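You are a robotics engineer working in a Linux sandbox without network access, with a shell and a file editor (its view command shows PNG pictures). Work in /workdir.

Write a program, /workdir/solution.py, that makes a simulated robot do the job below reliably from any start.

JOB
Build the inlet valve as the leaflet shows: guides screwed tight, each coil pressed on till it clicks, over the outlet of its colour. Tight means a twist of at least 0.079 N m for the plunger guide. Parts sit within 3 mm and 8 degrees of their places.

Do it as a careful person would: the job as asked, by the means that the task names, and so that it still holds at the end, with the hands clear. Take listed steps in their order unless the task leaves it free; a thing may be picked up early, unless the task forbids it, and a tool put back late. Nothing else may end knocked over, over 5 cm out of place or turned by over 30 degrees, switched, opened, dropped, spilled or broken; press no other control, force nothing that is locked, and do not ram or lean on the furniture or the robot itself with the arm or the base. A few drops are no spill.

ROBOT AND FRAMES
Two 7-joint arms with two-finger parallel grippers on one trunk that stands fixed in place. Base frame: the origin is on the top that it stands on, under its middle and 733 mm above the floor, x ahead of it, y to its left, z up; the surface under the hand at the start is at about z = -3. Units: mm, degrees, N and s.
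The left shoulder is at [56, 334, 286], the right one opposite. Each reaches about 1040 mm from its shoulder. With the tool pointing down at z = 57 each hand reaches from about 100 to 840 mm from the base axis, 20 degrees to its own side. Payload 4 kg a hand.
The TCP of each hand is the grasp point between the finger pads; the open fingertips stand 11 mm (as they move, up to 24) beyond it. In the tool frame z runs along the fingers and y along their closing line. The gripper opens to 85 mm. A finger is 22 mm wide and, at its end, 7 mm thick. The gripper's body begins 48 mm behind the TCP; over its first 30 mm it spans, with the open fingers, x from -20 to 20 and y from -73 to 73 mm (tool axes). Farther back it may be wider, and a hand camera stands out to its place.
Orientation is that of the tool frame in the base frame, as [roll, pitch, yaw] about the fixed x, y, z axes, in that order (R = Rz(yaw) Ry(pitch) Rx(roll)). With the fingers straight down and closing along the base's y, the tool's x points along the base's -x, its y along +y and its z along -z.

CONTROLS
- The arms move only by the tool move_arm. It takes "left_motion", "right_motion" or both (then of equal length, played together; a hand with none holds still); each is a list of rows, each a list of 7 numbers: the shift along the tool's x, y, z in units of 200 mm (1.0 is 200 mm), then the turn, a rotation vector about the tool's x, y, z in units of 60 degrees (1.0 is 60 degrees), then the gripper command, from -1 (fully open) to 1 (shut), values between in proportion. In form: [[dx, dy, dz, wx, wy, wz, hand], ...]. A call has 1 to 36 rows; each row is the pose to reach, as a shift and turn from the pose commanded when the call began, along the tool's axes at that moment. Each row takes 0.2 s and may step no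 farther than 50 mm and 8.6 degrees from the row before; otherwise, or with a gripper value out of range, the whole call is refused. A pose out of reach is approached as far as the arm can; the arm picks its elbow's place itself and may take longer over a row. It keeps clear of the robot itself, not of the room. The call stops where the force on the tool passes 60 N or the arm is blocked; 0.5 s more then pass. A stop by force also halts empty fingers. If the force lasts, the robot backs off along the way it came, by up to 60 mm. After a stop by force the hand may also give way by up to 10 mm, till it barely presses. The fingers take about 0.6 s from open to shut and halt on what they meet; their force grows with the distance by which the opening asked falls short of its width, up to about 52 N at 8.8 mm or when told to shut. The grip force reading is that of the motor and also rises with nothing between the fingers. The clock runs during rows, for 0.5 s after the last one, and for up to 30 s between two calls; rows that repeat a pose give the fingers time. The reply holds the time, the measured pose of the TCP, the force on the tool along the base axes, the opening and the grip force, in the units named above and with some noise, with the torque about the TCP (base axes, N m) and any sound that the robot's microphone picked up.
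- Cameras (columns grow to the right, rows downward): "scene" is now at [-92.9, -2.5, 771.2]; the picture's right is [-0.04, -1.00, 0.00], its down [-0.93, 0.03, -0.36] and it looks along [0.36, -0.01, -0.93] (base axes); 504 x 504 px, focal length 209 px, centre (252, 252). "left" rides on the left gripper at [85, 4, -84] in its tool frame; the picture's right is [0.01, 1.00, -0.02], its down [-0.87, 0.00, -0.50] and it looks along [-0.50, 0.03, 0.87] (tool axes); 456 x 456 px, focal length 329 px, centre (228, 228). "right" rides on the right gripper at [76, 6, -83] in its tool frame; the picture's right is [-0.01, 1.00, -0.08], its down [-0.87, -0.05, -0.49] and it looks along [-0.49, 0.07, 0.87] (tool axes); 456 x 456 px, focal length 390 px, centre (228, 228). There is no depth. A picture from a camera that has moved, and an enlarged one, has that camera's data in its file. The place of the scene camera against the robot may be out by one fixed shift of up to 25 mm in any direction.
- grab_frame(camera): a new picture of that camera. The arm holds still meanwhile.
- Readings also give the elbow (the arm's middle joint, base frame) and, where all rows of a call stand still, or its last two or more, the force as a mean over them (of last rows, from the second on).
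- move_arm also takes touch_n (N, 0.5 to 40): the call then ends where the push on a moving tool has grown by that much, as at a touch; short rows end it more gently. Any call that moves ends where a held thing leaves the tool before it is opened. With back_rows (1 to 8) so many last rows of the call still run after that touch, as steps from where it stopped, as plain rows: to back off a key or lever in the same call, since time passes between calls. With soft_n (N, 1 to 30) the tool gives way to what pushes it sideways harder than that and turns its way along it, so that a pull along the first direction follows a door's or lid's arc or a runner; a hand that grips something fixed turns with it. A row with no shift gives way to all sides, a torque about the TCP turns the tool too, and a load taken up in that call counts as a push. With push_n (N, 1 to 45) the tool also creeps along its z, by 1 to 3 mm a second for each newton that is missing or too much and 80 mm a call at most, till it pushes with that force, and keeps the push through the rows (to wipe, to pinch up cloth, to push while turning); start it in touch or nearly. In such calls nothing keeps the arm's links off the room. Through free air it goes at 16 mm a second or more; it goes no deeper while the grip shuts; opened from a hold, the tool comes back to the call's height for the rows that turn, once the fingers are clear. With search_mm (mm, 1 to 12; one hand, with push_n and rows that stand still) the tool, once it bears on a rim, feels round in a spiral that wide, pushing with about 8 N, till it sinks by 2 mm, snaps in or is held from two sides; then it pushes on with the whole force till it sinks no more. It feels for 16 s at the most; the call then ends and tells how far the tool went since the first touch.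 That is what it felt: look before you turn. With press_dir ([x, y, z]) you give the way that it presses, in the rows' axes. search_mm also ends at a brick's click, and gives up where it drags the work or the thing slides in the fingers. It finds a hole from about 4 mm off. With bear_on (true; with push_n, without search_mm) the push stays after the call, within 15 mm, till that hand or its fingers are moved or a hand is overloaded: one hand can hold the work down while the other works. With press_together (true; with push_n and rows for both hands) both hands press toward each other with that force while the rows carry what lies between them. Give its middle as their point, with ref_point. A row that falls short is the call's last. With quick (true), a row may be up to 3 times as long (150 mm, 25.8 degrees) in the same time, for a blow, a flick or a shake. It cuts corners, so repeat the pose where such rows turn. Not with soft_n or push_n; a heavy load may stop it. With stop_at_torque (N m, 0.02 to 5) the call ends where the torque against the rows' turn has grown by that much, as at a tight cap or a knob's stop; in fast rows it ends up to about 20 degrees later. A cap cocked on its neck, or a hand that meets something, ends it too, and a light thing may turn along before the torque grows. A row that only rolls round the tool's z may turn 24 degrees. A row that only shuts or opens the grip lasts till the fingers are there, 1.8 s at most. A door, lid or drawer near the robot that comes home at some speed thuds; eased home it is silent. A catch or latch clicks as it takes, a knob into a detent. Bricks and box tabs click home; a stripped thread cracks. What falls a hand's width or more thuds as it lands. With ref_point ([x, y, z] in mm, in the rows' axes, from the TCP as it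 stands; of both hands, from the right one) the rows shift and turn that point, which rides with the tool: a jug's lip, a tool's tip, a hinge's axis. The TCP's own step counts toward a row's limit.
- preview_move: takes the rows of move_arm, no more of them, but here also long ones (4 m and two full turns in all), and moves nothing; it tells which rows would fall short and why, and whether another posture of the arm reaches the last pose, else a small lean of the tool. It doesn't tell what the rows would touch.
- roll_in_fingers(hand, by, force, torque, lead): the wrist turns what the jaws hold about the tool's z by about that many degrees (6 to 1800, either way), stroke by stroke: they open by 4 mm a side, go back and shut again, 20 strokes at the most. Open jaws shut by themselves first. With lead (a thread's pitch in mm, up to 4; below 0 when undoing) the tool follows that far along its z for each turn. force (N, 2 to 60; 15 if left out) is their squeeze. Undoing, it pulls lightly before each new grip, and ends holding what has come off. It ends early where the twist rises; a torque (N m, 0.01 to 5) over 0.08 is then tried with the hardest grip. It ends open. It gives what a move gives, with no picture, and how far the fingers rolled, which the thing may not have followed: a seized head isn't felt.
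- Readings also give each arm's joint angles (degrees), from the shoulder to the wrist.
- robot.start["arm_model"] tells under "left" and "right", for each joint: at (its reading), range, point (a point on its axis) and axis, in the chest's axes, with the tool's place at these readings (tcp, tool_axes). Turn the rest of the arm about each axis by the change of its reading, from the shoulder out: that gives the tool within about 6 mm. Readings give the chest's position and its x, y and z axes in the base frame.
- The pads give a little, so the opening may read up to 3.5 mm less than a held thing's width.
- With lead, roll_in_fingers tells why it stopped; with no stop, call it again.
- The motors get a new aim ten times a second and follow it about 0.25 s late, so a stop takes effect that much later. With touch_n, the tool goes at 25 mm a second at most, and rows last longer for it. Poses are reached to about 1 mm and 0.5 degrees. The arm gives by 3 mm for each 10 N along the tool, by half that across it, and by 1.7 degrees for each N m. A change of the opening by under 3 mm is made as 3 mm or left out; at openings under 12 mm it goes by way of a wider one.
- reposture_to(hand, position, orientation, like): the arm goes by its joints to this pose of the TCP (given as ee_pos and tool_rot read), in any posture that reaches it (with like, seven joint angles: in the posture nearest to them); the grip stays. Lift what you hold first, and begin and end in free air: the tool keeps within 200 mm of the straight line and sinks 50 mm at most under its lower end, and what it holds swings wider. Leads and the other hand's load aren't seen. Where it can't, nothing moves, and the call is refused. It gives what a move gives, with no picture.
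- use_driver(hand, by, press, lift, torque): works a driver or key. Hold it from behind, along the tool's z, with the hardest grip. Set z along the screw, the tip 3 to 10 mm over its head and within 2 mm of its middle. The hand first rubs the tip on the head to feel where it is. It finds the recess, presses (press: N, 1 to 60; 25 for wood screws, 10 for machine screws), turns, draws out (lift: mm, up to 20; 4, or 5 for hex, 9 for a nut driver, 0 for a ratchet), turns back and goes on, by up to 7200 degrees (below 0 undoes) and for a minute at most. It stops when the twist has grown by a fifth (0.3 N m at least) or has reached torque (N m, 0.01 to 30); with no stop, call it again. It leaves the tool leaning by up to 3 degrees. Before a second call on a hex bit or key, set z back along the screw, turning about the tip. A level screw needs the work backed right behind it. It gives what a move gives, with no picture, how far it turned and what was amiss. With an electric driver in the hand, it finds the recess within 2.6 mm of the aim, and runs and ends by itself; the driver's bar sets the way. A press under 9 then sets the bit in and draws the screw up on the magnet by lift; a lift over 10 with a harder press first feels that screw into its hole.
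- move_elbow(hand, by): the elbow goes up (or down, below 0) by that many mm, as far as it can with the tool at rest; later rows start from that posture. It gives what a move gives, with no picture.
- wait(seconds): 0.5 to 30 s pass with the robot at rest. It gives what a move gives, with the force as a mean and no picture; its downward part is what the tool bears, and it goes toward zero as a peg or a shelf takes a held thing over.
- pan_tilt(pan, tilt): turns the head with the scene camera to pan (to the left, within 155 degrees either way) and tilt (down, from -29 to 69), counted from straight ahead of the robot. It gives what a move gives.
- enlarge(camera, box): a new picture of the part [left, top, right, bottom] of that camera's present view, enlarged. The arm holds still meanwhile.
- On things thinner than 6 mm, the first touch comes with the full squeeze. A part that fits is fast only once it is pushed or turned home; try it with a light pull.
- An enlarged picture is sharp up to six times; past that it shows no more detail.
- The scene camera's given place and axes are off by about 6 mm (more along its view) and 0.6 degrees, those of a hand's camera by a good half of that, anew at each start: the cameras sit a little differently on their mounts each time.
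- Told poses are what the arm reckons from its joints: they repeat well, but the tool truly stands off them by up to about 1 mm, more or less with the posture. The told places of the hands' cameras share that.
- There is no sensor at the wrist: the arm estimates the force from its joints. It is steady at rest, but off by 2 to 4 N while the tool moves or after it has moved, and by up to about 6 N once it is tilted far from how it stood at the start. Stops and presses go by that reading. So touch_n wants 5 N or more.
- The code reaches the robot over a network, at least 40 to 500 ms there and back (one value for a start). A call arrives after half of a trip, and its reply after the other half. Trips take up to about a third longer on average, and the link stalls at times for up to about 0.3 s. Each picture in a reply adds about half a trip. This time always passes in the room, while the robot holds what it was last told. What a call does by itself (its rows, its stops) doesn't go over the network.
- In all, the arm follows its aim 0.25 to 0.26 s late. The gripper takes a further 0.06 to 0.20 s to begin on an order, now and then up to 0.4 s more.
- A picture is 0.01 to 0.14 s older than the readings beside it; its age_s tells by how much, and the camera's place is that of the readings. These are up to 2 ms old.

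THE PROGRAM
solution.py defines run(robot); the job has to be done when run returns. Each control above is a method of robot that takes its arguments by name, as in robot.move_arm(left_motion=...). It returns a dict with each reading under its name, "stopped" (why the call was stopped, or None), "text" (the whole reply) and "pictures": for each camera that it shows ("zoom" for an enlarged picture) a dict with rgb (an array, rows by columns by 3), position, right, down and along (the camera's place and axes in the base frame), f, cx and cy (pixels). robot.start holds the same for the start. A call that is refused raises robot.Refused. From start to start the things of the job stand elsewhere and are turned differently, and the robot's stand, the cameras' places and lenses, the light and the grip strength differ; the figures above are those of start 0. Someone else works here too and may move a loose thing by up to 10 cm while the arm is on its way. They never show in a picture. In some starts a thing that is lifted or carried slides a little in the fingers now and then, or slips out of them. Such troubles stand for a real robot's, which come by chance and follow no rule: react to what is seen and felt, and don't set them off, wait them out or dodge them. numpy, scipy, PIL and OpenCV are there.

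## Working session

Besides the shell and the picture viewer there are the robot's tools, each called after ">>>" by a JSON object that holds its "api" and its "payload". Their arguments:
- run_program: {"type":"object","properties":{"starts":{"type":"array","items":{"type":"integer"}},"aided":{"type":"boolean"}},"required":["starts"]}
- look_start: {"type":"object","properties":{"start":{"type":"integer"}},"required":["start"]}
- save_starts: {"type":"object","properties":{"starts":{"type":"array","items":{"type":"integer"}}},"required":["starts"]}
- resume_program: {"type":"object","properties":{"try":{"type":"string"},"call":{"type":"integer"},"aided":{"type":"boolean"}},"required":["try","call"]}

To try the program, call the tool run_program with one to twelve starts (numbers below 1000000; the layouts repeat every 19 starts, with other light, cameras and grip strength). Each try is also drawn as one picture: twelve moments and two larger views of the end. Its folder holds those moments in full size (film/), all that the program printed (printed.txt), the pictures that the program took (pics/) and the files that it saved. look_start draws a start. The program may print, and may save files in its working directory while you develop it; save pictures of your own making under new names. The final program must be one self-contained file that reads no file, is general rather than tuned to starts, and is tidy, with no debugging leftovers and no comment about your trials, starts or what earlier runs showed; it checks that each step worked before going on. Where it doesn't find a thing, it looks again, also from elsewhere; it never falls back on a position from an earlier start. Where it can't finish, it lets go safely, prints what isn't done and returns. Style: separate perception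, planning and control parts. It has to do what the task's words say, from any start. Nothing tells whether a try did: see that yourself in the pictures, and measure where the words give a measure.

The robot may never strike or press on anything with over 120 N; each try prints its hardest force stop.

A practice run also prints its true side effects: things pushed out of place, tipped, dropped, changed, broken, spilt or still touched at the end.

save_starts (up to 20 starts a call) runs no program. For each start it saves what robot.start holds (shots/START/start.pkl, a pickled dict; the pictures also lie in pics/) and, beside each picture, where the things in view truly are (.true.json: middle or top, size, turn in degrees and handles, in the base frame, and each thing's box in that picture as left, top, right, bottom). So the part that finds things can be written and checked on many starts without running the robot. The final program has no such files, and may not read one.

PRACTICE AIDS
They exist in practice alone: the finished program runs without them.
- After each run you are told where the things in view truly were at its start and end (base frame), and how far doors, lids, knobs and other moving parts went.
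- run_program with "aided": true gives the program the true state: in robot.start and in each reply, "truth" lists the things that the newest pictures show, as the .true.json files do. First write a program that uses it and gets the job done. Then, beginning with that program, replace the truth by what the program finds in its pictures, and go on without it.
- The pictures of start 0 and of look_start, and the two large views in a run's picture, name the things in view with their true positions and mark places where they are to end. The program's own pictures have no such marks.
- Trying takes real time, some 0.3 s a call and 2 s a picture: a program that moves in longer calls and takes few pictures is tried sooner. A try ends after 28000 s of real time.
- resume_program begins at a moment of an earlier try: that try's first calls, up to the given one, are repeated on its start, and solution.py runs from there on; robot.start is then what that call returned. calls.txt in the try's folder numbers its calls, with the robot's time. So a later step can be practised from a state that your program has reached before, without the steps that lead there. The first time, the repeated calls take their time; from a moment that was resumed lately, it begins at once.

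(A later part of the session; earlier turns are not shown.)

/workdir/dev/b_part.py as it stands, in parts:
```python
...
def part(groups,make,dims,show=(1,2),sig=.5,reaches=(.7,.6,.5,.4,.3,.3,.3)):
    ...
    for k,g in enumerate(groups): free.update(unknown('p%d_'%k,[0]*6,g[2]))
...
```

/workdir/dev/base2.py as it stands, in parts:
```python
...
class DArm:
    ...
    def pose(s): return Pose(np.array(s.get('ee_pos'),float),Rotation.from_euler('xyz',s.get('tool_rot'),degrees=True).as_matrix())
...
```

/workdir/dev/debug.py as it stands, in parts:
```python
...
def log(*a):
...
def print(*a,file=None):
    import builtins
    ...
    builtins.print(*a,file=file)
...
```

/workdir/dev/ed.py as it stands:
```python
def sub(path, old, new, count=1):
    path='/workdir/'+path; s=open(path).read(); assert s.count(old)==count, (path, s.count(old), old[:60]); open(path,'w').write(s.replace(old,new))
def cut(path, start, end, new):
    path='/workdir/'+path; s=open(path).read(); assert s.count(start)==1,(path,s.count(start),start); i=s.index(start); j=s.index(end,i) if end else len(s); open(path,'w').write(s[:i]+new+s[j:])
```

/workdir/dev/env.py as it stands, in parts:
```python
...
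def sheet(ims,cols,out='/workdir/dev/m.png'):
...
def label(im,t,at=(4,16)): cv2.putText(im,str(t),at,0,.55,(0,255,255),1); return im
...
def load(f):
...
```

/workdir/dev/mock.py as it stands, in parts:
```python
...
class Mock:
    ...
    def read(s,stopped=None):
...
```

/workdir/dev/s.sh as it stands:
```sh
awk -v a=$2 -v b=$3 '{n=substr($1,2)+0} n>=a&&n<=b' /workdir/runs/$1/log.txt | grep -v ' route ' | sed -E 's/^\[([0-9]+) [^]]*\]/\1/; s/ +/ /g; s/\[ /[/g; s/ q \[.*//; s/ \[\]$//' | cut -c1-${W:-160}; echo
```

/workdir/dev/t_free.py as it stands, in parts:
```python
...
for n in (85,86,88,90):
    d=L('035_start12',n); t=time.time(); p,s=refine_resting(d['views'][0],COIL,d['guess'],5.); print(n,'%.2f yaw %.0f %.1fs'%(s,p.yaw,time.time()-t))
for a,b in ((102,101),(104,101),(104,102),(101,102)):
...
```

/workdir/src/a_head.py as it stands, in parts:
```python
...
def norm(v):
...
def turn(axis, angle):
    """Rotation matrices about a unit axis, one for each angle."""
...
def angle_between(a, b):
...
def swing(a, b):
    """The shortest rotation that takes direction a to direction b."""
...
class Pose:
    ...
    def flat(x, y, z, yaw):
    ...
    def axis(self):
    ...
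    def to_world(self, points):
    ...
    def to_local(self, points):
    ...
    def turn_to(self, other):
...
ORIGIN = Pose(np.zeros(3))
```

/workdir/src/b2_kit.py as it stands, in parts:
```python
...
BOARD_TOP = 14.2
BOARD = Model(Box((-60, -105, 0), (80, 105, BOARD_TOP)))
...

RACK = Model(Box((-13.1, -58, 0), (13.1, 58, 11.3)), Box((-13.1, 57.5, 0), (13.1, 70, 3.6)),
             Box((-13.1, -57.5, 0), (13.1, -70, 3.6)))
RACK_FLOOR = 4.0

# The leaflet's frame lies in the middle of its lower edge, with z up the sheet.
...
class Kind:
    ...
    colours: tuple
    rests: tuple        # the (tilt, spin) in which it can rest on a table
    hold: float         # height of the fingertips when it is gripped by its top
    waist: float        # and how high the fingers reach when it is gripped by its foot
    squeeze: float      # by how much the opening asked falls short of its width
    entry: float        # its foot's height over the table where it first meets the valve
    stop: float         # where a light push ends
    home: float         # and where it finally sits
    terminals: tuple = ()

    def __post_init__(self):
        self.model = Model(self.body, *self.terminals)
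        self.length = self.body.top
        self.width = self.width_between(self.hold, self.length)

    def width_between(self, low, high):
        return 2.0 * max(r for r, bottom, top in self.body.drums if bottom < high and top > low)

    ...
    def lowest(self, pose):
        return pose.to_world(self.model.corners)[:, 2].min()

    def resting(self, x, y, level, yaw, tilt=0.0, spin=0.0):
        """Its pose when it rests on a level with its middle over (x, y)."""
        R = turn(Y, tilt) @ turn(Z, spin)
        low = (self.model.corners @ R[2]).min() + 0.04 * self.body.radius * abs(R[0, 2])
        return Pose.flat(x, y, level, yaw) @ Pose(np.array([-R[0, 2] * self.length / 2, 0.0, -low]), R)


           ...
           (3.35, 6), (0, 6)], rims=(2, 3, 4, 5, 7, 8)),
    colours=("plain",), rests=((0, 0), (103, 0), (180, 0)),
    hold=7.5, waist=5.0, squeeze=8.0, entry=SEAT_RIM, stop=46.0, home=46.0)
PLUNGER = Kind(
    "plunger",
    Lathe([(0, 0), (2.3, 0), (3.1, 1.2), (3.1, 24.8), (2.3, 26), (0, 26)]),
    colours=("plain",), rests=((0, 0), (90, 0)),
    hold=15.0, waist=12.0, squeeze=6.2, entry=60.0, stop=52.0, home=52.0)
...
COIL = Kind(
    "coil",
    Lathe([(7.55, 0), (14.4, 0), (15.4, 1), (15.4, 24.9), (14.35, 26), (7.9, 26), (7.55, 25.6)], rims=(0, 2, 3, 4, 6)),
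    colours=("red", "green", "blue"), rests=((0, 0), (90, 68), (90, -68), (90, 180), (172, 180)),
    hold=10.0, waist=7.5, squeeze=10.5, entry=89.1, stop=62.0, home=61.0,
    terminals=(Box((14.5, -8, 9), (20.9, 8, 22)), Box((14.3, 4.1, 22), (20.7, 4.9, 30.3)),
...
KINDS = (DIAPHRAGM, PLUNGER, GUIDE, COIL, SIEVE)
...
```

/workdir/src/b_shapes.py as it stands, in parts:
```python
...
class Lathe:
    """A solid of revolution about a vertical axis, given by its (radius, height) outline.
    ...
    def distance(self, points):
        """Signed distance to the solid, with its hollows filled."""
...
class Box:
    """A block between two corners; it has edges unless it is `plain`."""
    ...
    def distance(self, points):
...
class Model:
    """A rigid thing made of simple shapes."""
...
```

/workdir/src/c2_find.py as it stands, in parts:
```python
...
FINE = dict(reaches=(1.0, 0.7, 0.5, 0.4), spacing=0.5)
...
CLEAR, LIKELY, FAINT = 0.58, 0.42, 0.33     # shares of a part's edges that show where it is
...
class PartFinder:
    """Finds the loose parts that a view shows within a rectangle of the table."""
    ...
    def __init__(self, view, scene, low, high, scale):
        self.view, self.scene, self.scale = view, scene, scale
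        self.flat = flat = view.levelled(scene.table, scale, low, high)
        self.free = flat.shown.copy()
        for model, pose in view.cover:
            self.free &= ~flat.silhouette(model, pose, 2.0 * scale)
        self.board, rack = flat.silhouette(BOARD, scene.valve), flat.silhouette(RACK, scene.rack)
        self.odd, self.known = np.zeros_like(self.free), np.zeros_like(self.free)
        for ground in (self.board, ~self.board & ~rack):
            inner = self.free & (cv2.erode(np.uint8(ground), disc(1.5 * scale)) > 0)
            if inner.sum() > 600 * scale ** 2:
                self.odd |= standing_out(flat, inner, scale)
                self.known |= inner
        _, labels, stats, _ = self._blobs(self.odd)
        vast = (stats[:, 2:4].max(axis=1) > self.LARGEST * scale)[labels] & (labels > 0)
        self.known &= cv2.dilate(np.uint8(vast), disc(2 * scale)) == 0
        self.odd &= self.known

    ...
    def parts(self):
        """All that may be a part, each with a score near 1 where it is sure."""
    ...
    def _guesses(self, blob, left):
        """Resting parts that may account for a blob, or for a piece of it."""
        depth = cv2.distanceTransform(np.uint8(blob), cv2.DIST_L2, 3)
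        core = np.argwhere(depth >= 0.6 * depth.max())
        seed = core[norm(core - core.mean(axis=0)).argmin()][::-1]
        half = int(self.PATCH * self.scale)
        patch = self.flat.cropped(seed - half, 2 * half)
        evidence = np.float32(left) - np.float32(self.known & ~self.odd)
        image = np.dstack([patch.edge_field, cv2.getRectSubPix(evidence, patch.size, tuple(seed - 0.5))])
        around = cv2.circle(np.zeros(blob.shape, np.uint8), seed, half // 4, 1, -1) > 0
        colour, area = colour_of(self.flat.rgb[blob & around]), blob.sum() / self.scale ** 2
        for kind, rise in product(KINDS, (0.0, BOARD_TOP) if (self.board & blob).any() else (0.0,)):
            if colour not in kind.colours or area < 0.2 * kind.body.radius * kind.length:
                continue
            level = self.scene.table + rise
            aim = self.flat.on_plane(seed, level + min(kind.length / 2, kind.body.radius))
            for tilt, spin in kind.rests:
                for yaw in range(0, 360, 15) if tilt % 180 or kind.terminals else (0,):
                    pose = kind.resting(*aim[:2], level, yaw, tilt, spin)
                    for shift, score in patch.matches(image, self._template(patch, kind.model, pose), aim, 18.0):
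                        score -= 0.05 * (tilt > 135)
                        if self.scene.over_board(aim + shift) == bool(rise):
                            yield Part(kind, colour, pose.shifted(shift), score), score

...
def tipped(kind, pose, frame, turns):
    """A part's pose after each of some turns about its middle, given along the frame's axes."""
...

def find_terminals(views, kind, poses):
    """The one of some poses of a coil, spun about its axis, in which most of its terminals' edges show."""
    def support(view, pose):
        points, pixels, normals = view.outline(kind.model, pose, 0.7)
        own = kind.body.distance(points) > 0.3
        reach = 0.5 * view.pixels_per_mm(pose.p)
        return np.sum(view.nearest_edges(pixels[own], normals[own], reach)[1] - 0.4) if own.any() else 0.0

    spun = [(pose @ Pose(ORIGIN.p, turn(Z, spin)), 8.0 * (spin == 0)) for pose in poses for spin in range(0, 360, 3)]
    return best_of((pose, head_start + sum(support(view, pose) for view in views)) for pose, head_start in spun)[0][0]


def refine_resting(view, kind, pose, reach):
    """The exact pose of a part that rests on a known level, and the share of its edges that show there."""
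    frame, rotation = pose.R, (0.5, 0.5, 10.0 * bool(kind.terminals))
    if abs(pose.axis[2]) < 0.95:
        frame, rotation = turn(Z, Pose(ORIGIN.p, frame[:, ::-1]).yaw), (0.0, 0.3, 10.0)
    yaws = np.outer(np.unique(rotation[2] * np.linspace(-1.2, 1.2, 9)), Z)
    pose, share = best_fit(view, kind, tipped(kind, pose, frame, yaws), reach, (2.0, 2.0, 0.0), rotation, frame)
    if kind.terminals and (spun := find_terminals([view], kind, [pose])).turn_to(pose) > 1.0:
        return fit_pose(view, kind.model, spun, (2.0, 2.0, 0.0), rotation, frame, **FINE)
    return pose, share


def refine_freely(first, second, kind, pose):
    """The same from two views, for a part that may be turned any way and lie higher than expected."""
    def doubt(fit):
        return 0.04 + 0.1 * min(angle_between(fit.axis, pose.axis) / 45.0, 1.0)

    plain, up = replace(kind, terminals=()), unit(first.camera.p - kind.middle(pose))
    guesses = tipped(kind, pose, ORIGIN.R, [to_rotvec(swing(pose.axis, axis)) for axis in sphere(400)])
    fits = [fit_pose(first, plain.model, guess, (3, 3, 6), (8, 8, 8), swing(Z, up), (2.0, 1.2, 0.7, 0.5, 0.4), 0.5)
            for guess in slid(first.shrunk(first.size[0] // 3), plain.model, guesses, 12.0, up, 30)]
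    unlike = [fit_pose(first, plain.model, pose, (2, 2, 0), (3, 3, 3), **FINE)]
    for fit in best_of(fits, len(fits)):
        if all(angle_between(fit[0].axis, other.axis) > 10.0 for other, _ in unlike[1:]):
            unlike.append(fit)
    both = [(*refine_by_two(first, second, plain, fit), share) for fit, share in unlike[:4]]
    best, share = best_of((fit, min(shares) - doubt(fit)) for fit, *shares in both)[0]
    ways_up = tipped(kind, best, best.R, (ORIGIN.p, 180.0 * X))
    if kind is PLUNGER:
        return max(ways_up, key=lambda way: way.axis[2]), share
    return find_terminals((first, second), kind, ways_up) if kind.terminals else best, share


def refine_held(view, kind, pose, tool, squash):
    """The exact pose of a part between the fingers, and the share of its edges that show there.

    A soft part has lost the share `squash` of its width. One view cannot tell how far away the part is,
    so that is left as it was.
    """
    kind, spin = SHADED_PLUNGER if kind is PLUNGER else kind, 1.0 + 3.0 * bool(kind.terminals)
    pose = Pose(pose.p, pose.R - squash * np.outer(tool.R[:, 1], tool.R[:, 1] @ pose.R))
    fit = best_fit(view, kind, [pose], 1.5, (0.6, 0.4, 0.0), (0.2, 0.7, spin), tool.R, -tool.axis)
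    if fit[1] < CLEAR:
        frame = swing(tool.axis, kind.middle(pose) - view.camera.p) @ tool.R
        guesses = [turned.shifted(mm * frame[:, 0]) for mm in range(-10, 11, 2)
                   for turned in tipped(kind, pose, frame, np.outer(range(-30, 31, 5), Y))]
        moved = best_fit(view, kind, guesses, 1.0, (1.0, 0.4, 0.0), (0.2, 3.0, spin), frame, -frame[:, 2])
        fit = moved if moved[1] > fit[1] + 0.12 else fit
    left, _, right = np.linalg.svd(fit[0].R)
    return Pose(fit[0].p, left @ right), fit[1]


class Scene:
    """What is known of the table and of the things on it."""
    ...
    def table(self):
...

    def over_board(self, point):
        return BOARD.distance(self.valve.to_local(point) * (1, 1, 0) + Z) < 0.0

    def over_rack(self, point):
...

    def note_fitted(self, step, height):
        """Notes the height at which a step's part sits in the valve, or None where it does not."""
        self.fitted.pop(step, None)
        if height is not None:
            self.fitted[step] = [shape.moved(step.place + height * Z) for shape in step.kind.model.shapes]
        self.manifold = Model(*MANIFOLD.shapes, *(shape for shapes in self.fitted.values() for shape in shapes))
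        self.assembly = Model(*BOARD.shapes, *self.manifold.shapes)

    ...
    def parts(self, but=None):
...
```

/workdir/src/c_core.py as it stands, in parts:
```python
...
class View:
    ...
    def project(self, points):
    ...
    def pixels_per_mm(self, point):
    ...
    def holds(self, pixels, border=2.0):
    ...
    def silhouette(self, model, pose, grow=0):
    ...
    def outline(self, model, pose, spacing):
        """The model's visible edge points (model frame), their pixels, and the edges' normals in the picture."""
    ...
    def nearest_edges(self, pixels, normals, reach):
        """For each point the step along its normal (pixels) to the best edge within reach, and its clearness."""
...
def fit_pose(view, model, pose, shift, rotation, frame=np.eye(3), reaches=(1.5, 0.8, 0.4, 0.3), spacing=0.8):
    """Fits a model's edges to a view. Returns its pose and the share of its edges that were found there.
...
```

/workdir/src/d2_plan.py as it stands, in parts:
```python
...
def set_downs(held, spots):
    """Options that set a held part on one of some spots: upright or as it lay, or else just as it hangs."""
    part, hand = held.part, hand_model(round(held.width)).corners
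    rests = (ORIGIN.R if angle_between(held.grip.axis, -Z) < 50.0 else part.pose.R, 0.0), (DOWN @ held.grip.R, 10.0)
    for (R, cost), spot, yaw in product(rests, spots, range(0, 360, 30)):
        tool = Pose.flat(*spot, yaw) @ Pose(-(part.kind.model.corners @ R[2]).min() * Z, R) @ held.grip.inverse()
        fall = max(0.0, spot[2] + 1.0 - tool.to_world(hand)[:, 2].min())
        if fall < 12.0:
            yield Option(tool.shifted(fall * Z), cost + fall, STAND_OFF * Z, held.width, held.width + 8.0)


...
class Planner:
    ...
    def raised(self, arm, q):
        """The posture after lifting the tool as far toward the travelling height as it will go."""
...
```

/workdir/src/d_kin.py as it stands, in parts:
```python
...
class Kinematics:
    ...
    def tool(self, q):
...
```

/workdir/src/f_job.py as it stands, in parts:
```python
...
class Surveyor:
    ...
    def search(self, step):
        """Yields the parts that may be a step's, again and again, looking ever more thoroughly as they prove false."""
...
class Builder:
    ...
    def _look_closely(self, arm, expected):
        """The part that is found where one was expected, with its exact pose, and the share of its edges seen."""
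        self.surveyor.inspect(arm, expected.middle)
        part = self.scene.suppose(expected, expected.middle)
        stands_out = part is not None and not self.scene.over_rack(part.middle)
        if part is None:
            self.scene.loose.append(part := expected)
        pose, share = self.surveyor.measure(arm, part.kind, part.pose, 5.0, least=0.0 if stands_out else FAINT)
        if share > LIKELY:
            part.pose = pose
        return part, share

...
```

View /workdir/dev/m.png

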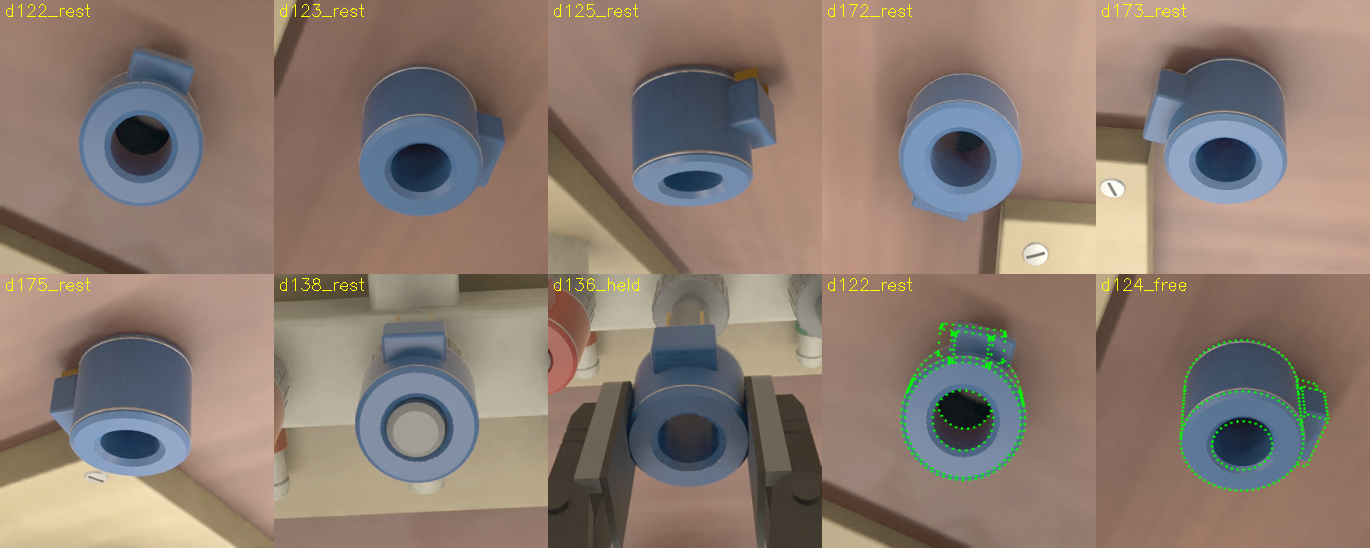

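```bash
cd /workdir && f(){ bash dev/s.sh $@ | grep -v -E '^[0-9]+ (place|sock|=====|truth|go|let)' | cut -c1-150; }; f 039_start68 1030 1140 | grep -E 'held|two|took|!!!'; f 039_start96 150 215 | head -14; echo; f 039_start97 800 850 | head -12; echo; f 039_start99 400 440 | head -12; echo; f 039_start100 150 240 | head -16
```

```text
1031 held coil 0.34 d [0.3 0.1 0. ] rot [-0.1 0.1 0.1] ERR [-3.4 0.3 0.6] tilt 179/0 d189_held
1037 two coil 0.37 d [-7.4 -0.1 -7.9] rot [0.6 -2.1 -0.8] ERR [-9.8 -0.5 -8.5] tilt 179/2 d190_two
1045 held coil 0.27 d [2.4 0.3 -0. ] rot [-0. -0.4 0.1] ERR [-7.9 0.1 8.3] tilt 178/0 d191_held
1050 two coil 0.33 d [6.2 1.1 9. ] rot [-0.8 1.6 -0.9] ERR [-2. 0.6 0.9] tilt 178/2 d192_two
1058 held coil 0.36 d [0.1 0.5 -0. ] rot [0. -0.8 0.1] ERR [-2.1 0.1 -0.6] tilt 179/1 d193_held
1063 two coil 0.30 d [-1. 0.1 -0.4] rot [-0.6 -4.2 -1.9] ERR [-3. -0.1 0.3] tilt 179/4 d194_two
1063 !!!!! coil over the blue outlet: the coil is not seen between the fingers 
1115 took right coil o 30.1 gf 40.0 grip [-0.19 -0.41 10.5 ]
1121 held coil 0.35 d [0.4 0. -0. ] rot [0.1 -0.1 0.3] ERR [-2.3 0.5 0.6] tilt 180/0 d205_held
1126 two coil 0.31 d [-1.2 0.1 -0.6] rot [-0.8 -5. -0.7] ERR [-3.5 -0.4 -1.2] tilt 180/5 d206_two
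1126 !!!!! coil over the blue outlet: the coil is not seen between the fingers 
1139 !!!!! Not done: coil over the blue outlet, coil over the green outlet, sieve in the inlet. 
151 found p(261,232)0.86 p(264,143)0.85 p(264,188)0.84 p(256,120)0.71 p(251,245)0.66 cr(340,-172)0.94 cg(304,-241)1.01 cb(247,-180)0.98 g/103(490,245)
157 found p(266,143)0.99 p(263,232)0.91 p(264,187)0.82 g/103(365,19)0.54 d(361,128)1.09 p/90(375,8)0.47 d025_find
158 rest diap 0.90 d [0.3 -0.2 -0. ] rot [0. -0. 0.] ERR [0.3 -0. 0.2] tilt 0/0 d026_rest
163 last diap 0.86 d [0. -0.1 -0. ] rot [0. -0. 0.] ERR [0.3 -0.1 0.2] tilt 0/0 d027_last
166 took left diaphragm o 6.0 gf 47.5 grip [-0.39 -0.22 7.68]
172 held diap 0.55 d [-0.3 0.1 0. ] rot [0. -0.1 -0.3] ERR [-0. 0.1 0.1] tilt 1/0 d028_held
176 move_arm l [272.2, -46.9, 76.4] F [0.2, 1.0, 1.0] o 6.0 touch
179 seat diap 0.80 d [-0.4 -0.2 -0. ] rot [0.1 -0.2 0. ] ERR [0.4 -0.5 0.2] tilt 0/0 d029_seat
179 examined diaphragm over the blue outlet 46.00004194523141
195 found p(265,143)0.97 p(264,188)0.88 p(261,232)0.83 p(256,120)0.68 p(251,244)0.66 cg(304,-241)1.02 cr(340,-172)0.94 cb(247,-180)0.97 g/103(489,245)
200 found d031_find
203 found p(264,190)0.76 p(263,235)0.65 d032_find
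206 found g/103(491,244)0.81 p/90(355,40)0.57 p/90(480,74)0.54 d/103(376,33)0.48 p/90(482,13)0.46 p/90(376,5)0.49 p/90(478,106)0.50 p/90(482,43)0.45 p
210 found g/103(120,249)0.52 d034_find

804 found cg(265,-324)0.96 cb/90(-72,-66)0.97 s(369,-234)1.02 g/103(-36,-643)0.50 p/90(-45,-635)0.47 p/90(800,123)0.48 p/90(43,-477)0.47 d(800,100)0.4
813 found cb/90(-72,-66)0.97 d167_find
814 rest coil 0.51 d [-0.3 -0.5 0. ] rot [-0.8 -0. -1.2] ERR [1.7 0.5 0. ] tilt 90/91 d168_rest
822 rest coil 0.52 d [1.9 -0.8 0. ] rot [-0.6 -0. -4.5] ERR [3.9 0.3 0. ] tilt 90/91 d169_rest
822 free coil 0.49 d [-2. -0.4 0.6] rot [0.7 -0. 2.8] ERR [2. -0.2 0.6] tilt 90/90 d170_free
827 rest coil 0.52 d [3.1 -2.3 -0. ] rot [0.1 -0. -1.9] ERR [5.1 -1.2 0. ] tilt 90/90 d171_rest
827 free coil 0.50 d [-3. 1. 0.6] rot [-0.3 -0.8 -1.3] ERR [2.1 -0.2 0.6] tilt 90/90 d172_free
846 found cg(265,-324)0.96 cb/90(-72,-66)0.97 s(369,-234)1.02 g/103(-36,-643)0.49 p/90(-45,-635)0.47 p/90(800,123)0.47 p/90(43,-477)0.47 d(800,100)0.4


402 held plun 0.50 d [-0.2 0.6 0. ] rot [0. 0. 0.] ERR [0.2 0.7 -0.4] tilt 0/0 d073_held
405 seat plun 0.71 d [0.6 -0.4 0. ] rot [0.1 -0.1 -0. ] ERR [0.3 0.5 0.4] tilt 0/0 d074_seat
405 examined plunger over the blue outlet 52.000054966781605
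409 found p(253,225)0.67 g/103(316,335)0.90 g/103(364,244)0.92 s(210,184)1.08 p(227,163)0.48 p/90(225,318)0.42 p(216,162)0.42 d075_find
410 rest plun 0.25 d [0.1 -0.1 0. ] rot [0.1 -0. 0. ] ERR [22.1 -85.2 2.4] tilt 90/0 d076_rest
427 found p(236,243)0.68 p(230,287)0.68 cr(454,-72)0.99 cg(205,-313)0.94 cb(352,-225)0.97 g/103(364,244)0.95 g/103(316,335)1.02 g/90(316,-118)0.85 p/9
435 found p(248,247)0.77 p(243,288)0.69 g/103(316,334)1.00 s(211,183)1.08 p/90(225,315)0.45 d078_find
436 rest plun 0.26 d [-0. 0.2 0. ] rot [-0. 0. -0.] ERR [17.6 -63.4 2.4] tilt 90/0 d079_rest
439 found p(244,292)0.69 p(250,250)0.68 g(307,326)0.64 p/90(225,313)0.43 d080_find


154 found p(395,242)0.82 p(401,332)0.80 cr(515,-58)0.95 cg(515,-140)0.99 cb(436,-276)0.91 g/103(525,49)0.85 g/90(467,207)0.84 g/103(138,97)0.83 s(333,
160 seat diap 0.85 d [0.8 -0.1 -0. ] rot [-0.1 0.2 0. ] ERR [-0.8 0.4 0.3] tilt 0/0 d025_seat
163 seat diap 0.65 d [0.5 0.1 -0. ] rot [-0. -0. 0.] ERR [-1.1 0.6 0.3] tilt 0/0 d026_seat
163 examined diaphragm over the red outlet 46.00000049541013
166 found g/103(470,207)0.78 d(537,215)1.16 d027_find
167 rest diap 0.87 d [0.2 -0. -0. ] rot [-0.1 0. 0. ] ERR [-0.9 -0.2 0.3] tilt 0/0 d028_rest
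172 last diap 0.85 d [0.1 0.4 0. ] rot [-0. 0. 0.] ERR [-0.8 0.2 0.3] tilt 0/0 d029_last
175 took left diaphragm o 8.0 gf 15.6 grip [-0.16 -0.17 7.88]
181 held diap 0.54 d [0.3 0.2 0. ] rot [-0. -0. 0.] ERR [0.5 1.2 -0. ] tilt 0/0 d030_held
188 seat diap 0.83 d [0.3 0.5 0. ] rot [-0. 0.2 0. ] ERR [-0.3 0.1 0.3] tilt 0/0 d031_seat
188 examined diaphragm over the blue outlet 46.00003649411952
192 found p(398,287)0.95 p(395,242)0.89 g/103(468,208)0.75 d/103(358,131)0.93 d032_find
193 rest diap 0.73 d [-0.3 -0. -0. ] rot [0. 0.1 -7.7] ERR [-0.6 1. -0.6] tilt 104/103 d033_rest
209 found p(401,332)0.84 p(395,242)0.82 p(398,287)0.77 cr(515,-58)0.96 cg(515,-140)1.00 cb(436,-276)0.90 g/103(525,49)0.85 g/90(467,207)0.84 g/103(138
215 found d/103(358,130)0.78 d035_find
218 found p(395,242)0.88 g/103(469,208)0.83 d/103(358,130)0.79 d036_find
```

```bash
cd /workdir && cat > /tmp/v.py <<'EOF'
exec(open('/workdir/dev/env.py').read())
def crop(run,n,pt,r=70):
    f=glob.glob(f'/workdir/runs/{run}/d{n:03d}_*.pkl')[0]; d=load(f); v=d['views'][0]
    c=v.project(np.array(pt,float)); h=int(r*v.pixels_per_mm(np.array(pt,float)))
    im=cv2.getRectSubPix(v.rgb,(2*h,2*h),tuple(map(float,c)))
    return label(cv2.resize((255*(np.clip(im,0,255)/255)**.7).astype(np.uint8),(400,400),interpolation=cv2.INTER_CUBIC)[...,::-1].copy(),run[9:]+' %d'%n)
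for run in ('039_start96','039_start99','039_start100'):
    seen=set()
    for f in sorted(glob.glob(f'/workdir/runs/{run}/d*.pkl'))[20:]:
        d=pickle.load(open(f,'rb'))
        for t in d.get('truth') or []:
            if ('plunger' if '99' in run else 'diaphragm') in t['name'] and 'guide' not in t['name']: seen.add((tuple(np.round(t['centre']).astype(int).tolist()),t['tilt']))
    print(run,sorted(seen)); d=pickle.load(open(sorted(glob.glob(f'/workdir/runs/{run}/d*find.pkl'))[0],'rb')); print([(p.round(),round(Pose(p,R).yaw)) for p,R in d['fix']])
sheet([crop('039_start96',24,(330,287,0),200),crop('039_start97',167,(-72,-66,10)),crop('039_start99',78,(230,310,12),45),crop('039_start100',36,(358,130,0),45)],4)
EOF
python3 /tmp/v.py; ls runs/039_start96 | sed -n '25,45p' | tr '\n' ' '
```

```text
039_start96 [((84, 383, 5), 103), ((271, 6, 51), 0), ((272, -46, 51), 0), ((273, -45, 74), 1), ((330, 287, 5), 0), ((362, 128, 5), 0)]
[(array([273., -46.,  -2.]), 2), (array([489., -89.,  -3.]), 3), (array([264., 188.,  -2.]), 2)]
039_start99 [((231, 311, 13), 90), ((231, 339, 15), 0), ((237, 294, 15), 0), ((243, 249, 15), 0), ((261, 113, 63), 0), ((261, 114, 62), 0), ((262, 113, 90), 0), ((263, 113, 90), 0), ((267, 62, 89), 0), ((267, 62, 89), 1), ((269, 60, 63), 0), ((269, 61, 61), 0)]
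[(array([269.,  61.,  -2.]), 8), (array([480.,  86.,  -3.]), 10), (array([238., 294.,  -2.]), 8)]
039_start100 [((309, 206, -2), 0), ((359, 130, 13), 104), ((381, 52, 67), 0), ((381, 54, 44), 0), ((386, 105, 44), 0), ((539, 216, -2), 0)]
[(array([380.,  54.,  -9.]), -4), (array([608.,  56.,  -6.]), 2), (array([399., 288.,  -9.]), -4)]
d021_find.pkl d022_rest.pkl d023_last.pkl d024_find.jpg d024_find.pkl d025_find.jpg d025_find.pkl d026_rest.pkl d027_last.pkl d028_held.pkl d029_seat.pkl d030_find.jpg d030_find.pkl d031_find.jpg d031_find.pkl d032_find.jpg d032_find.pkl d033_find.jpg d033_find.pkl d034_find.jpg d034_find.pkl 
```

View /workdir/dev/m.png

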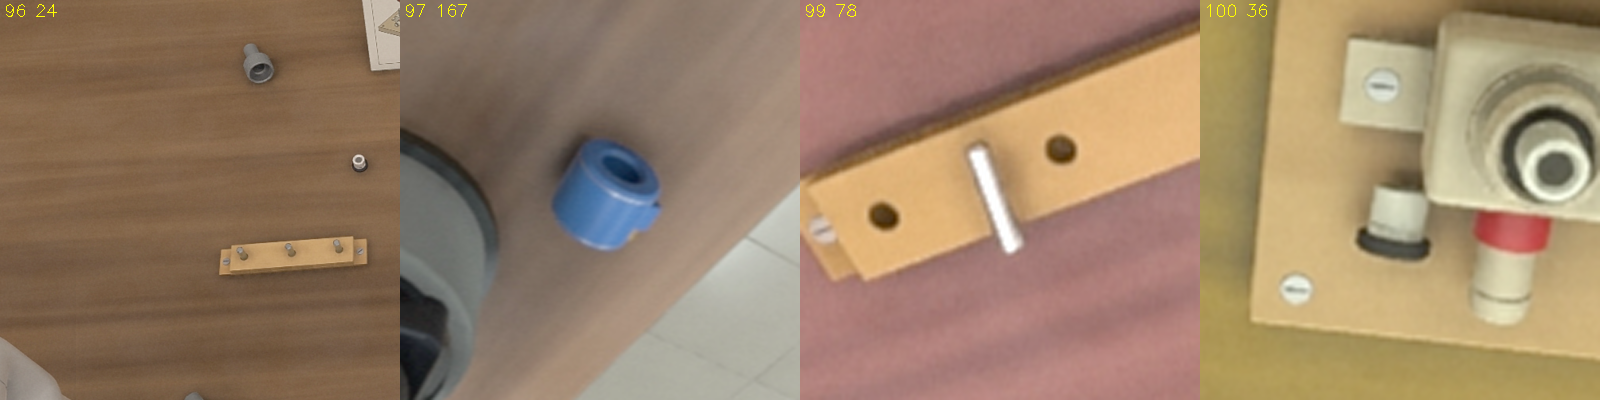

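```bash
cd /workdir && cat > /tmp/e5.py <<'EOF'
exec(open('/workdir/dev/ed.py').read())
sub('src/b2_kit.py','''        self.model = Model(self.body, *self.terminals)
''','''        self.model = Model(self.body, *self.terminals)
        self.corners = Model(self.body, *self.terminals[:1]).corners    # those that it can rest on
''')
sub('src/b2_kit.py','pose.to_world(self.model.corners)','pose.to_world(self.corners)')
sub('src/b2_kit.py','(self.model.corners @ R[2])','(self.corners @ R[2])')
sub('src/d2_plan.py','(part.kind.model.corners @ R[2])','(part.kind.corners @ R[2])')
sub('src/b2_kit.py','''    terminals: tuple = ()
''','''    terminals: tuple = ()   # a coil's plug block and its thin tabs
''')
sub('src/b2_kit.py','''    Lathe([(7.55, 0), (14.4, 0), (15.4, 1), (15.4, 24.9), (14.35, 26), (7.9, 26), (7.55, 25.6)], rims=(0, 2, 3, 4, 6)),''','''    Lathe([(7.55, 2), (9.55, 0), (14.4, 0), (15.4, 1), (15.4, 24.9), (14.35, 26), (7.9, 26), (7.55, 25.6)],
          rims=(0, 1, 3, 4, 5, 7)),''')
sub('src/b2_kit.py','(172, 180)','(180, 0)')
EOF
python3 /tmp/e5.py; cat > dev/t_way.py <<'EOF'
exec(open('/workdir/dev/env.py').read())
import re,collections
def sup(view,pose):
    points, pixels, normals = view.outline(COIL.model, pose, 0.7)
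    c=view.nearest_edges(pixels, normals, 0.5 * view.pixels_per_mm(pose.p))[1]-0.4
    return np.array([c[COIL.body.distance(points) > 0.3].sum(), c[norm(points[:,:2])<11].sum()])
out=collections.defaultdict(list)
for f in sorted(glob.glob('/workdir/runs/03[2-9]_*/log.txt'))[int(sys.argv[1])::2]:
  for l in open(f):
    m=re.search(r'\] (rest|last|seat|held|two) coil ([\d.]+) .*ERR \[([^\]]*)\] tilt (\d+)/(\d+) (d\d+_\w+)',l)
    if not m or float(m[2])<.42 or norm(np.array(m[3].split(),float))>7: continue
    T,E=int(m[4]),int(m[5])
    if T<10 and hash(m[6][:4].encode()[3])%3: continue
    d=load(os.path.dirname(f)+'/'+m[6]); v=d['views'][-1]; p=d['items'][0][1]
    r=[]
    for way in tipped(COIL,p,p.R,(ORIGIN.p,180*X)):
        r.append(max((sup(v,way@Pose(ORIGIN.p,turn(Z,s))) for s in range(0,360,3)),key=sum))
    if abs(T-E)>150: r=r[::-1]
    out[m[1] if T<10 else 'any',round(T/45)*45].append((*(r[0]-r[1]),f[14:-8].replace('start','')+':'+m[6][1:7]))
pickle.dump(dict(out),open('/tmp/way%s.pkl'%sys.argv[1],'wb'))
EOF
(python3 dev/t_way.py 0 & python3 dev/t_way.py 1; wait); cat > /tmp/r.py <<'EOF'
import pickle,numpy as np
a,b=[pickle.load(open('/tmp/way%d.pkl'%i,'rb')) for i in (0,1)]
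for k in sorted({*a,*b}):
    v=a.get(k,[])+b.get(k,[]); v.sort(key=lambda x:x[0]+x[1])
    print(k,len(v),'median',np.median([x[:2] for x in v],0).round(),['%d%+d %s'%x for x in v[:(4 if k[1]==0 else 16)]])
EOF
python3 /tmp/r.py
```

```text
('any', 45) 10 median [35. 33.] ['-9+34 038_63:114_he', '27+9 035_12:233_tw', '34+10 035_12:235_tw', '23+32 038_63:115_tw', '24+42 038_60:132_tw', '37+39 038_60:131_he', '35+45 038_60:120_he', '38+46 039_102:112_he', '67+22 039_102:113_tw', '91+13 038_60:121_tw']
('any', 90) 25 median [31. 17.] ['5+9 039_97:229_re', '29-11 039_68:114_re', '30-11 038_63:113_la', '25-6 039_68:119_la', '14+5 039_97:182_re', '28-8 038_63:110_re', '2+21 039_97:168_re', '8+20 039_97:223_re', '6+28 038_60:118_re', '13+24 039_97:175_re', '32+5 038_60:117_re', '27+13 038_63:109_re', '28+13 039_97:230_re', '39+5 039_102:110_re', '45+7 038_60:129_re', '61-8 039_68:115_re']
('any', 180) 27 median [36. 35.] ['17-8 039_68:179_re', '11+15 039_68:160_re', '20+13 039_68:150_la', '7+27 039_68:143_la', '15+20 039_68:153_re', '18+20 039_68:157_la', '45+4 039_68:141_re', '15+35 039_68:123_re', '23+37 039_68:131_re', '27+37 039_68:159_re', '27+38 039_68:152_re', '35+33 039_68:187_re', '30+39 039_68:145_re', '43+28 039_68:139_re', '31+44 039_68:203_re', '42+43 039_68:122_re']
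('held', 0) 35 median [58. 47.] ['24+31 036_18:090_he', '25+35 037_44:100_he', '25+40 036_19:086_he', '30+38 035_10:110_he']
('last', 0) 47 median [50. 44.] ['57-5 037_41:079_la', '20+36 032_6:086_la', '41+16 032_2:086_la', '38+20 037_25:090_la']
('rest', 0) 46 median [51. 25.] ['15+18 037_25:089_re', '17+16 032_6:080_re', '19+22 032_7:080_re', '23+21 032_8:089_re']
('seat', 0) 37 median [88. 27.] ['34+22 032_6:083_se', '36+21 035_13:146_se', '33+26 036_12:106_se', '37+22 038_95:136_se']
('two', 0) 2 median [47. 25.] ['62-5 038_60:110_tw', '31+56 035_12:089_tw']
```

```bash
cd /workdir && cat > /tmp/e6.py <<'EOF'
exec(open('/workdir/dev/ed.py').read())
cut('src/c2_find.py','def find_terminals(','def refine_resting','''def oriented(views, kind, pose):
    """A part's pose, spun about its axis or turned over so that its terminals and its bore show best."""
    def support(view, pose):
        points, pixels, normals = view.outline(kind.model, pose, 0.7)
        telling = (kind.body.distance(points) > 0.3) | (norm(points[:, :2]) < 0.7 * kind.body.radius)
        reach = 0.5 * view.pixels_per_mm(pose.p)
        return np.sum(view.nearest_edges(pixels[telling], normals[telling], reach)[1] - 0.4) if telling.any() else 0.0

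    if not kind.terminals:
        return pose
    poses = [way @ Pose(ORIGIN.p, turn(Z, spin))
             for way in tipped(kind, pose, pose.R, (ORIGIN.p, 180.0 * X)) for spin in range(0, 360, 3)]
    scores = [sum(support(view, pose) for view in views) for pose in poses]
    return poses[np.argmax(scores)] if max(scores) > scores[0] + 8.0 else pose


''')
sub('src/c2_find.py','''    if kind.terminals and (spun := find_terminals([view], kind, [pose])).turn_to(pose) > 1.0:
''','''    if (spun := oriented([view], kind, pose)) is not pose:
''')
sub('src/c2_find.py','''    ways_up = tipped(kind, best, best.R, (ORIGIN.p, 180.0 * X))
    if kind is PLUNGER:
        return max(ways_up, key=lambda way: way.axis[2]), share
    return find_terminals((first, second), kind, ways_up) if kind.terminals else best, share
''','''    if kind is PLUNGER and best.axis[2] < 0.0:
        best, = tipped(kind, best, best.R, [180.0 * X])
    return oriented((first, second), kind, best), share
''')
sub('src/c2_find.py','''    if fit[1] < CLEAR:
        frame = swing(tool.axis''','''    if fit[1] < CLEAR and (spun := oriented([view], kind, fit[0])) is not fit[0]:
        spun = fit_pose(view, kind.model, spun, (0.6, 0.4, 0.0), (0.2, 0.7, spin), tool.R, **FINE)
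        fit = spun if spun[1] > max(fit[1] + 0.05, LIKELY) else fit
    if fit[1] < CLEAR:
        frame = swing(tool.axis''')
EOF
python3 /tmp/e6.py; cat > dev/t_way2.py <<'EOF'
exec(open('/workdir/dev/env.py').read())
import re,collections
n=0
for f in sorted(glob.glob('/workdir/runs/03[2-9]_*/log.txt'))[int(sys.argv[1])::2]:
  for l in open(f):
    m=re.search(r'\] (rest|last|seat|held) coil ([\d.]+) .*ERR \[([^\]]*)\] tilt (\d+)/(\d+) (d\d+_\w+)',l)
    if not m or norm(np.array(m[3].split(),float))>9: continue
    T,E=int(m[4]),int(m[5])
    if (m[1]!='held' and int(m[6][1:4])%4) or '035_start12' in f: continue
    d=load(os.path.dirname(f)+'/'+m[6]); v=d['views'][-1]; old=d['items'][0][1]; n+=1
    p,s=refine_held(v,COIL,d['guess'],d['tool'],0) if m[1]=='held' else refine_resting(v,COIL,d['guess'],dict(rest=5,last=1.5,seat=2)[m[1]])
    t=angle_between(p.axis,Z)
    if abs(t-T)>5 or s<float(m[2])-.04 or s<.5 or (T<10 and p.turn_to(old)>2): print(f[14:-8].replace('start',''),m[6],m[2],'-> %.2f tilt %d/%d/%.0f turn %.0f'%(s,T,E,t,p.turn_to(old)),flush=True)
print(n)
EOF
(python3 dev/t_way2.py 0 & python3 dev/t_way2.py 1; wait); grep -E 'rest plun|free plun' runs/039_start99/log.txt | awk '{n=substr($1,2)+0} n>400&&n<900' | sed -E 's/^\[([0-9]+) [^]]*\]/\1/; s/ +/ /g' | cut -c1-120 | head -20
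```

```text
032_4 d080_rest 0.69 -> 0.65 tilt 0/1/0 turn 1
032_2 d088_seat 0.67 -> 0.62 tilt 0/1/1 turn 0
032_5 d088_seat 0.62 -> 0.64 tilt 0/1/1 turn 3
032_7 d088_seat 0.77 -> 0.72 tilt 0/1/1 turn 0
035_14 d100_seat 0.74 -> 0.68 tilt 0/0/0 turn 0
036_12 d096_seat 0.72 -> 0.65 tilt 0/1/1 turn 0
036_17 d092_seat 0.77 -> 0.73 tilt 0/0/0 turn 0
035_13 d145_held 0.68 -> 0.58 tilt 1/0/0 turn 1
035_15 d085_held 0.64 -> 0.52 tilt 2/2/1 turn 2
036_19 d092_seat 0.67 -> 0.62 tilt 0/1/2 turn 0
035_15 d096_seat 0.77 -> 0.72 tilt 0/0/0 turn 0
037_22 d096_seat 0.72 -> 0.66 tilt 0/1/1 turn 0
037_30 d084_rest 0.80 -> 0.75 tilt 0/1/0 turn 1
037_30 d092_seat 0.70 -> 0.65 tilt 0/1/1 turn 0
036_18 d076_last 0.75 -> 0.71 tilt 0/1/1 turn 0
036_18 d080_rest 0.79 -> 0.75 tilt 0/1/0 turn 1
037_49 d084_rest 0.71 -> 0.64 tilt 0/1/0 turn 1
037_25 d092_seat 0.72 -> 0.67 tilt 0/1/1 turn 0
038_60 d107_held 0.53 -> 0.52 tilt 3/6/8 turn 2
039_68 d136_held 0.45 -> 0.46 tilt 180/1/1 turn 0
039_68 d148_rest 0.41 -> 0.42 tilt 180/0/179 turn 179
039_68 d164_last 0.53 -> 0.47 tilt 180/0/180 turn 180
039_68 d165_held 0.31 -> 0.33 tilt 179/0/0 turn 0
038_63 d096_rest 0.38 -> 0.43 tilt 0/173/8 turn 180
039_68 d172_rest 0.41 -> 0.34 tilt 180/172/173 turn 1
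039_68 d180_rest 0.36 -> 0.33 tilt 180/173/173 turn 3
039_68 d184_last 0.41 -> 0.50 tilt 180/177/176 turn 1
038_63 d114_held 0.49 -> 0.49 tilt 50/51/50 turn 0
039_68 d185_held 0.34 -> 0.25 tilt 88/90/90 turn 33
038_95 d136_seat 0.69 -> 0.65 tilt 0/1/1 turn 0
039_68 d193_held 0.36 -> 0.45 tilt 179/1/179 turn 180
039_68 d196_rest 0.38 -> 0.42 tilt 180/172/172 turn 1
039_102 d120_seat 0.77 -> 0.72 tilt 0/1/1 turn 0
93
93
410 rest plun 0.25 d [ 0.1 -0.1 0. ] rot [ 0.1 -0. 0. ] ERR [ 22.1 -85.2 2.4] tilt 90/0 d076_rest
436 rest plun 0.26 d [-0. 0.2 0. ] rot [-0. 0. -0.] ERR [ 17.6 -63.4 2.4] tilt 90/0 d079_rest
446 rest plun 0.28 d [-0.1 -0.2 -0. ] rot [-0. -0. -0.] ERR [ 6. 30.3 2.4] tilt 90/0 d083_rest
450 rest plun 0.29 d [ 0.2 0. -0. ] rot [ 0. -0. 0.] ERR [ 4.3 51.7 2.4] tilt 90/1 d085_rest
461 rest plun 0.22 d [-0.1 0.2 -0. ] rot [-0. 0. -0.] ERR [ 12.1 -19.5 2.4] tilt 90/0 d089_rest
471 rest plun 0.24 d [ 0.1 0.1 -0. ] rot [-0. 0. -0.] ERR [ 16.1 -66.7 2.4] tilt 90/0 d093_rest
478 rest plun 0.14 d [-2.5 -4.9 0. ] rot [ 0. 0. 11.7] ERR [ 79.5 -3.8 -61.6] tilt 0/90 d096_rest
503 rest plun 0.05 d [3.6 0.9 0. ] rot [-0. 0. -0.] ERR [ 3.5 -22.6 2.4] tilt 90/0 d099_rest
513 rest plun 0.05 d [ 4.9 2. -0. ] rot [0. 0. 0.] ERR [-44.3 52.8 -51.6] tilt 0/0 d103_rest
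516 rest plun 0.13 d [ 1.1 -1.2 0. ] rot [0.2 0. 0. ] ERR [-48.2 49.5 -51.6] tilt 0/0 d104_rest
516 free plun 0.33 d [-10.4 -14.1 -6.3] rot [-0.9 25.4 0.3] ERR [-58.6 35.4 -57.8] tilt 0/25 d105_free
519 rest plun 0.17 d [ 6.4 -9.2 -0. ] rot [ 0. -0. 0.] ERR [-42.8 41.6 -51.6] tilt 0/0 d106_rest
519 free plun 0.09 d [-10.1 7.3 -6.9] rot [0.8 1. 0. ] ERR [-52.9 48.9 -58.5] tilt 0/1 d107_free
523 rest plun 0.29 d [ 0.2 -0. -0. ] rot [-0. 0. -0.] ERR [ 22.7 -82.6 2.4] tilt 90/0 d109_rest
530 rest plun 0.75 d [ 0.4 -1. -0. ] rot [ 0. -0. -1.4] ERR [ -4.2 1.9 -11.6] tilt 90/90 d112_rest
621 rest plun 0.03 d [ 0.3 -2.1 0. ] rot [ 0. -0. -5.6] d131_rest
742 rest plun 0.24 d [-0.3 -0.5 0. ] rot [-0.1 0. -0. ] ERR [ 17.7 -63.4 2.4] tilt 90/0 d156_rest
746 rest plun 0.28 d [-0.1 -0. -0. ] rot [ 0. -0. 0.] ERR [ 23.8 -82.2 2.4] tilt 90/1 d158_rest
753 rest plun 0.24 d [-1. 0.3 0. ] rot [-0. -0. -0.] ERR [ 12.5 -18.2 2.4] tilt 90/0 d161_rest
760 rest plun 0.22 d [ 2.6 -1.8 0. ] rot [-0. -0. 7.6] ERR [ 63.2 58.3 -47.4] tilt 0/90 d164_rest
```

```bash
cd /workdir && cat > /tmp/e7.py <<'EOF'
exec(open('/workdir/dev/ed.py').read())
sub('src/c2_find.py','''    if fit[1] < CLEAR and (spun := oriented([view], kind, fit[0])) is not fit[0]:
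        spun = fit_pose(view, kind.model, spun, (0.6, 0.4, 0.0), (0.2, 0.7, spin), tool.R, **FINE)
        fit = spun if spun[1] > max(fit[1] + 0.05, LIKELY) else fit
''','''    if fit[1] < CLEAR and (spun := oriented([view], kind, fit[0])) is not fit[0]:
        spun = fit_pose(view, kind.model, spun, (0.6, 0.4, 0.0), (0.2, 0.7, spin), tool.R, **FINE)
        fit = spun if spun[1] > LIKELY else fit
''')
sub('src/b2_kit.py','''RACK = Model(Box((-13.1, -58, 0), (13.1, 58, 11.3)), Box((-13.1, 57.5, 0), (13.1, 70, 3.6)),
             Box((-13.1, -57.5, 0), (13.1, -70, 3.6)))
RACK_FLOOR = 4.0
''','''RACK_FLOOR, RACK_TOP = 4.0, 11.3
RACK = Model(Box((-13.1, -58, 0), (13.1, 58, RACK_TOP)), Box((-13.1, 57.5, 0), (13.1, 70, 3.6)),
             Box((-13.1, -57.5, 0), (13.1, -70, 3.6)))
RACK_FACE = Model(Box((-13.1, -58, RACK_TOP), (13.1, 58, RACK_TOP)))
''')
sub('src/c2_find.py','''        self.board, rack = flat.silhouette(BOARD, scene.valve), flat.silhouette(RACK, scene.rack)
''','''        self.raised = {BOARD_TOP: flat.silhouette(BOARD, scene.valve), RACK_TOP: flat.silhouette(RACK_FACE, scene.rack)}
''')
sub('src/c2_find.py','''        for ground in (self.board, ~self.board & ~rack):
''','''        for ground in (*self.raised.values(), ~self.raised[BOARD_TOP] & ~flat.silhouette(RACK, scene.rack)):
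''')
sub('src/c2_find.py','''product(KINDS, (0.0, BOARD_TOP) if (self.board & blob).any() else (0.0,)):''','''product(KINDS, [0.0, *(rise for rise, ground in self.raised.items() if ground[blob].any())]):''')
sub('src/c2_find.py','''if self.scene.over_board(aim + shift) == bool(rise):''','''if self.scene.rise_at(aim + shift) == rise:''')
cut('src/c2_find.py','    def over_board(self','    def note_fitted','''    def rise_at(self, point):
        """How far the ground under a point lies above the table."""
        for rise, model, at in ((BOARD_TOP, BOARD, self.valve), (RACK_TOP, RACK, self.rack)):
            if model.distance(at.to_local(point) * (1, 1, 0) + 6.0 * Z) < 0.0:
                return rise
        return 0.0

''')
sub('src/f_job.py','''part is not None and not self.scene.over_rack(part.middle)''','''part is not None and (part.tilt > 45.0 or self.scene.rise_at(part.middle) != RACK_TOP)''')
EOF
python3 /tmp/e7.py; grep -n 'over_rack\|over_board' src/*.py dev/debug.py; cat > dev/t_find.py <<'EOF'
exec(open('/workdir/dev/env.py').read())
import re
def pp(p): return '%s%s%s(%d,%d,%d)%.2f'%(p.kind.name[0],p.colour[0] if p.kind is COIL else '','/%d'%p.tilt if p.tilt>5 else '',*p.middle,p.score)
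for f in sys.argv[1:]:
    d=load(f); V,L,K=[Pose(*a) for a in d['fix']]; S=Scene(V,L); S.rack=K; v=d['views'][0]
    if not v.holds(v.project(K.p)): continue
    t=time.time(); P=PartFinder(v,S,K.p[:2]-110,K.p[:2]+110,1.5 if v.size[0]<600 else 1.2).parts()
    print(f[5:].replace('start','')[:-9],' '.join(pp(p) for p in P if S.rise_at(p.middle)==RACK_TOP and p.kind.lowest(p.pose)>S.table+8),'%.0fs'%(time.time()-t),flush=True)
EOF
python3 dev/t_find.py runs/039_start99/d0{75,77,78,80}_find.pkl > /tmp/a.txt & python3 dev/t_find.py runs/037_start{22,25,44,57}/d04[0-9]_find.pkl runs/037_start*/d01[5-6]_find.pkl > /tmp/b.txt; wait; cat /tmp/a.txt /tmp/b.txt
```

```text
039_99/d075 p/90(230,311,12)0.86 2s
039_99/d077 p/90(232,311,12)0.76 3s
039_99/d078 p/90(230,311,12)0.92 2s
039_99/d080 p/90(230,311,12)0.90 2s
037_22/d040  0s
037_22/d042 p(330,65,19)0.65 1s
037_22/d049  0s
037_25/d041  3s
037_25/d043  2s
037_25/d045  5s
037_44/d040  3s
037_44/d047  4s
037_57/d047  1s
037_57/d049  1s
037_22/d015  1s
037_25/d015  2s
037_30/d015  2s
037_30/d016  1s
037_38/d015  1s
037_41/d015  1s
037_44/d015  2s
037_49/d015  2s
037_49/d016  1s
037_57/d015  1s
```

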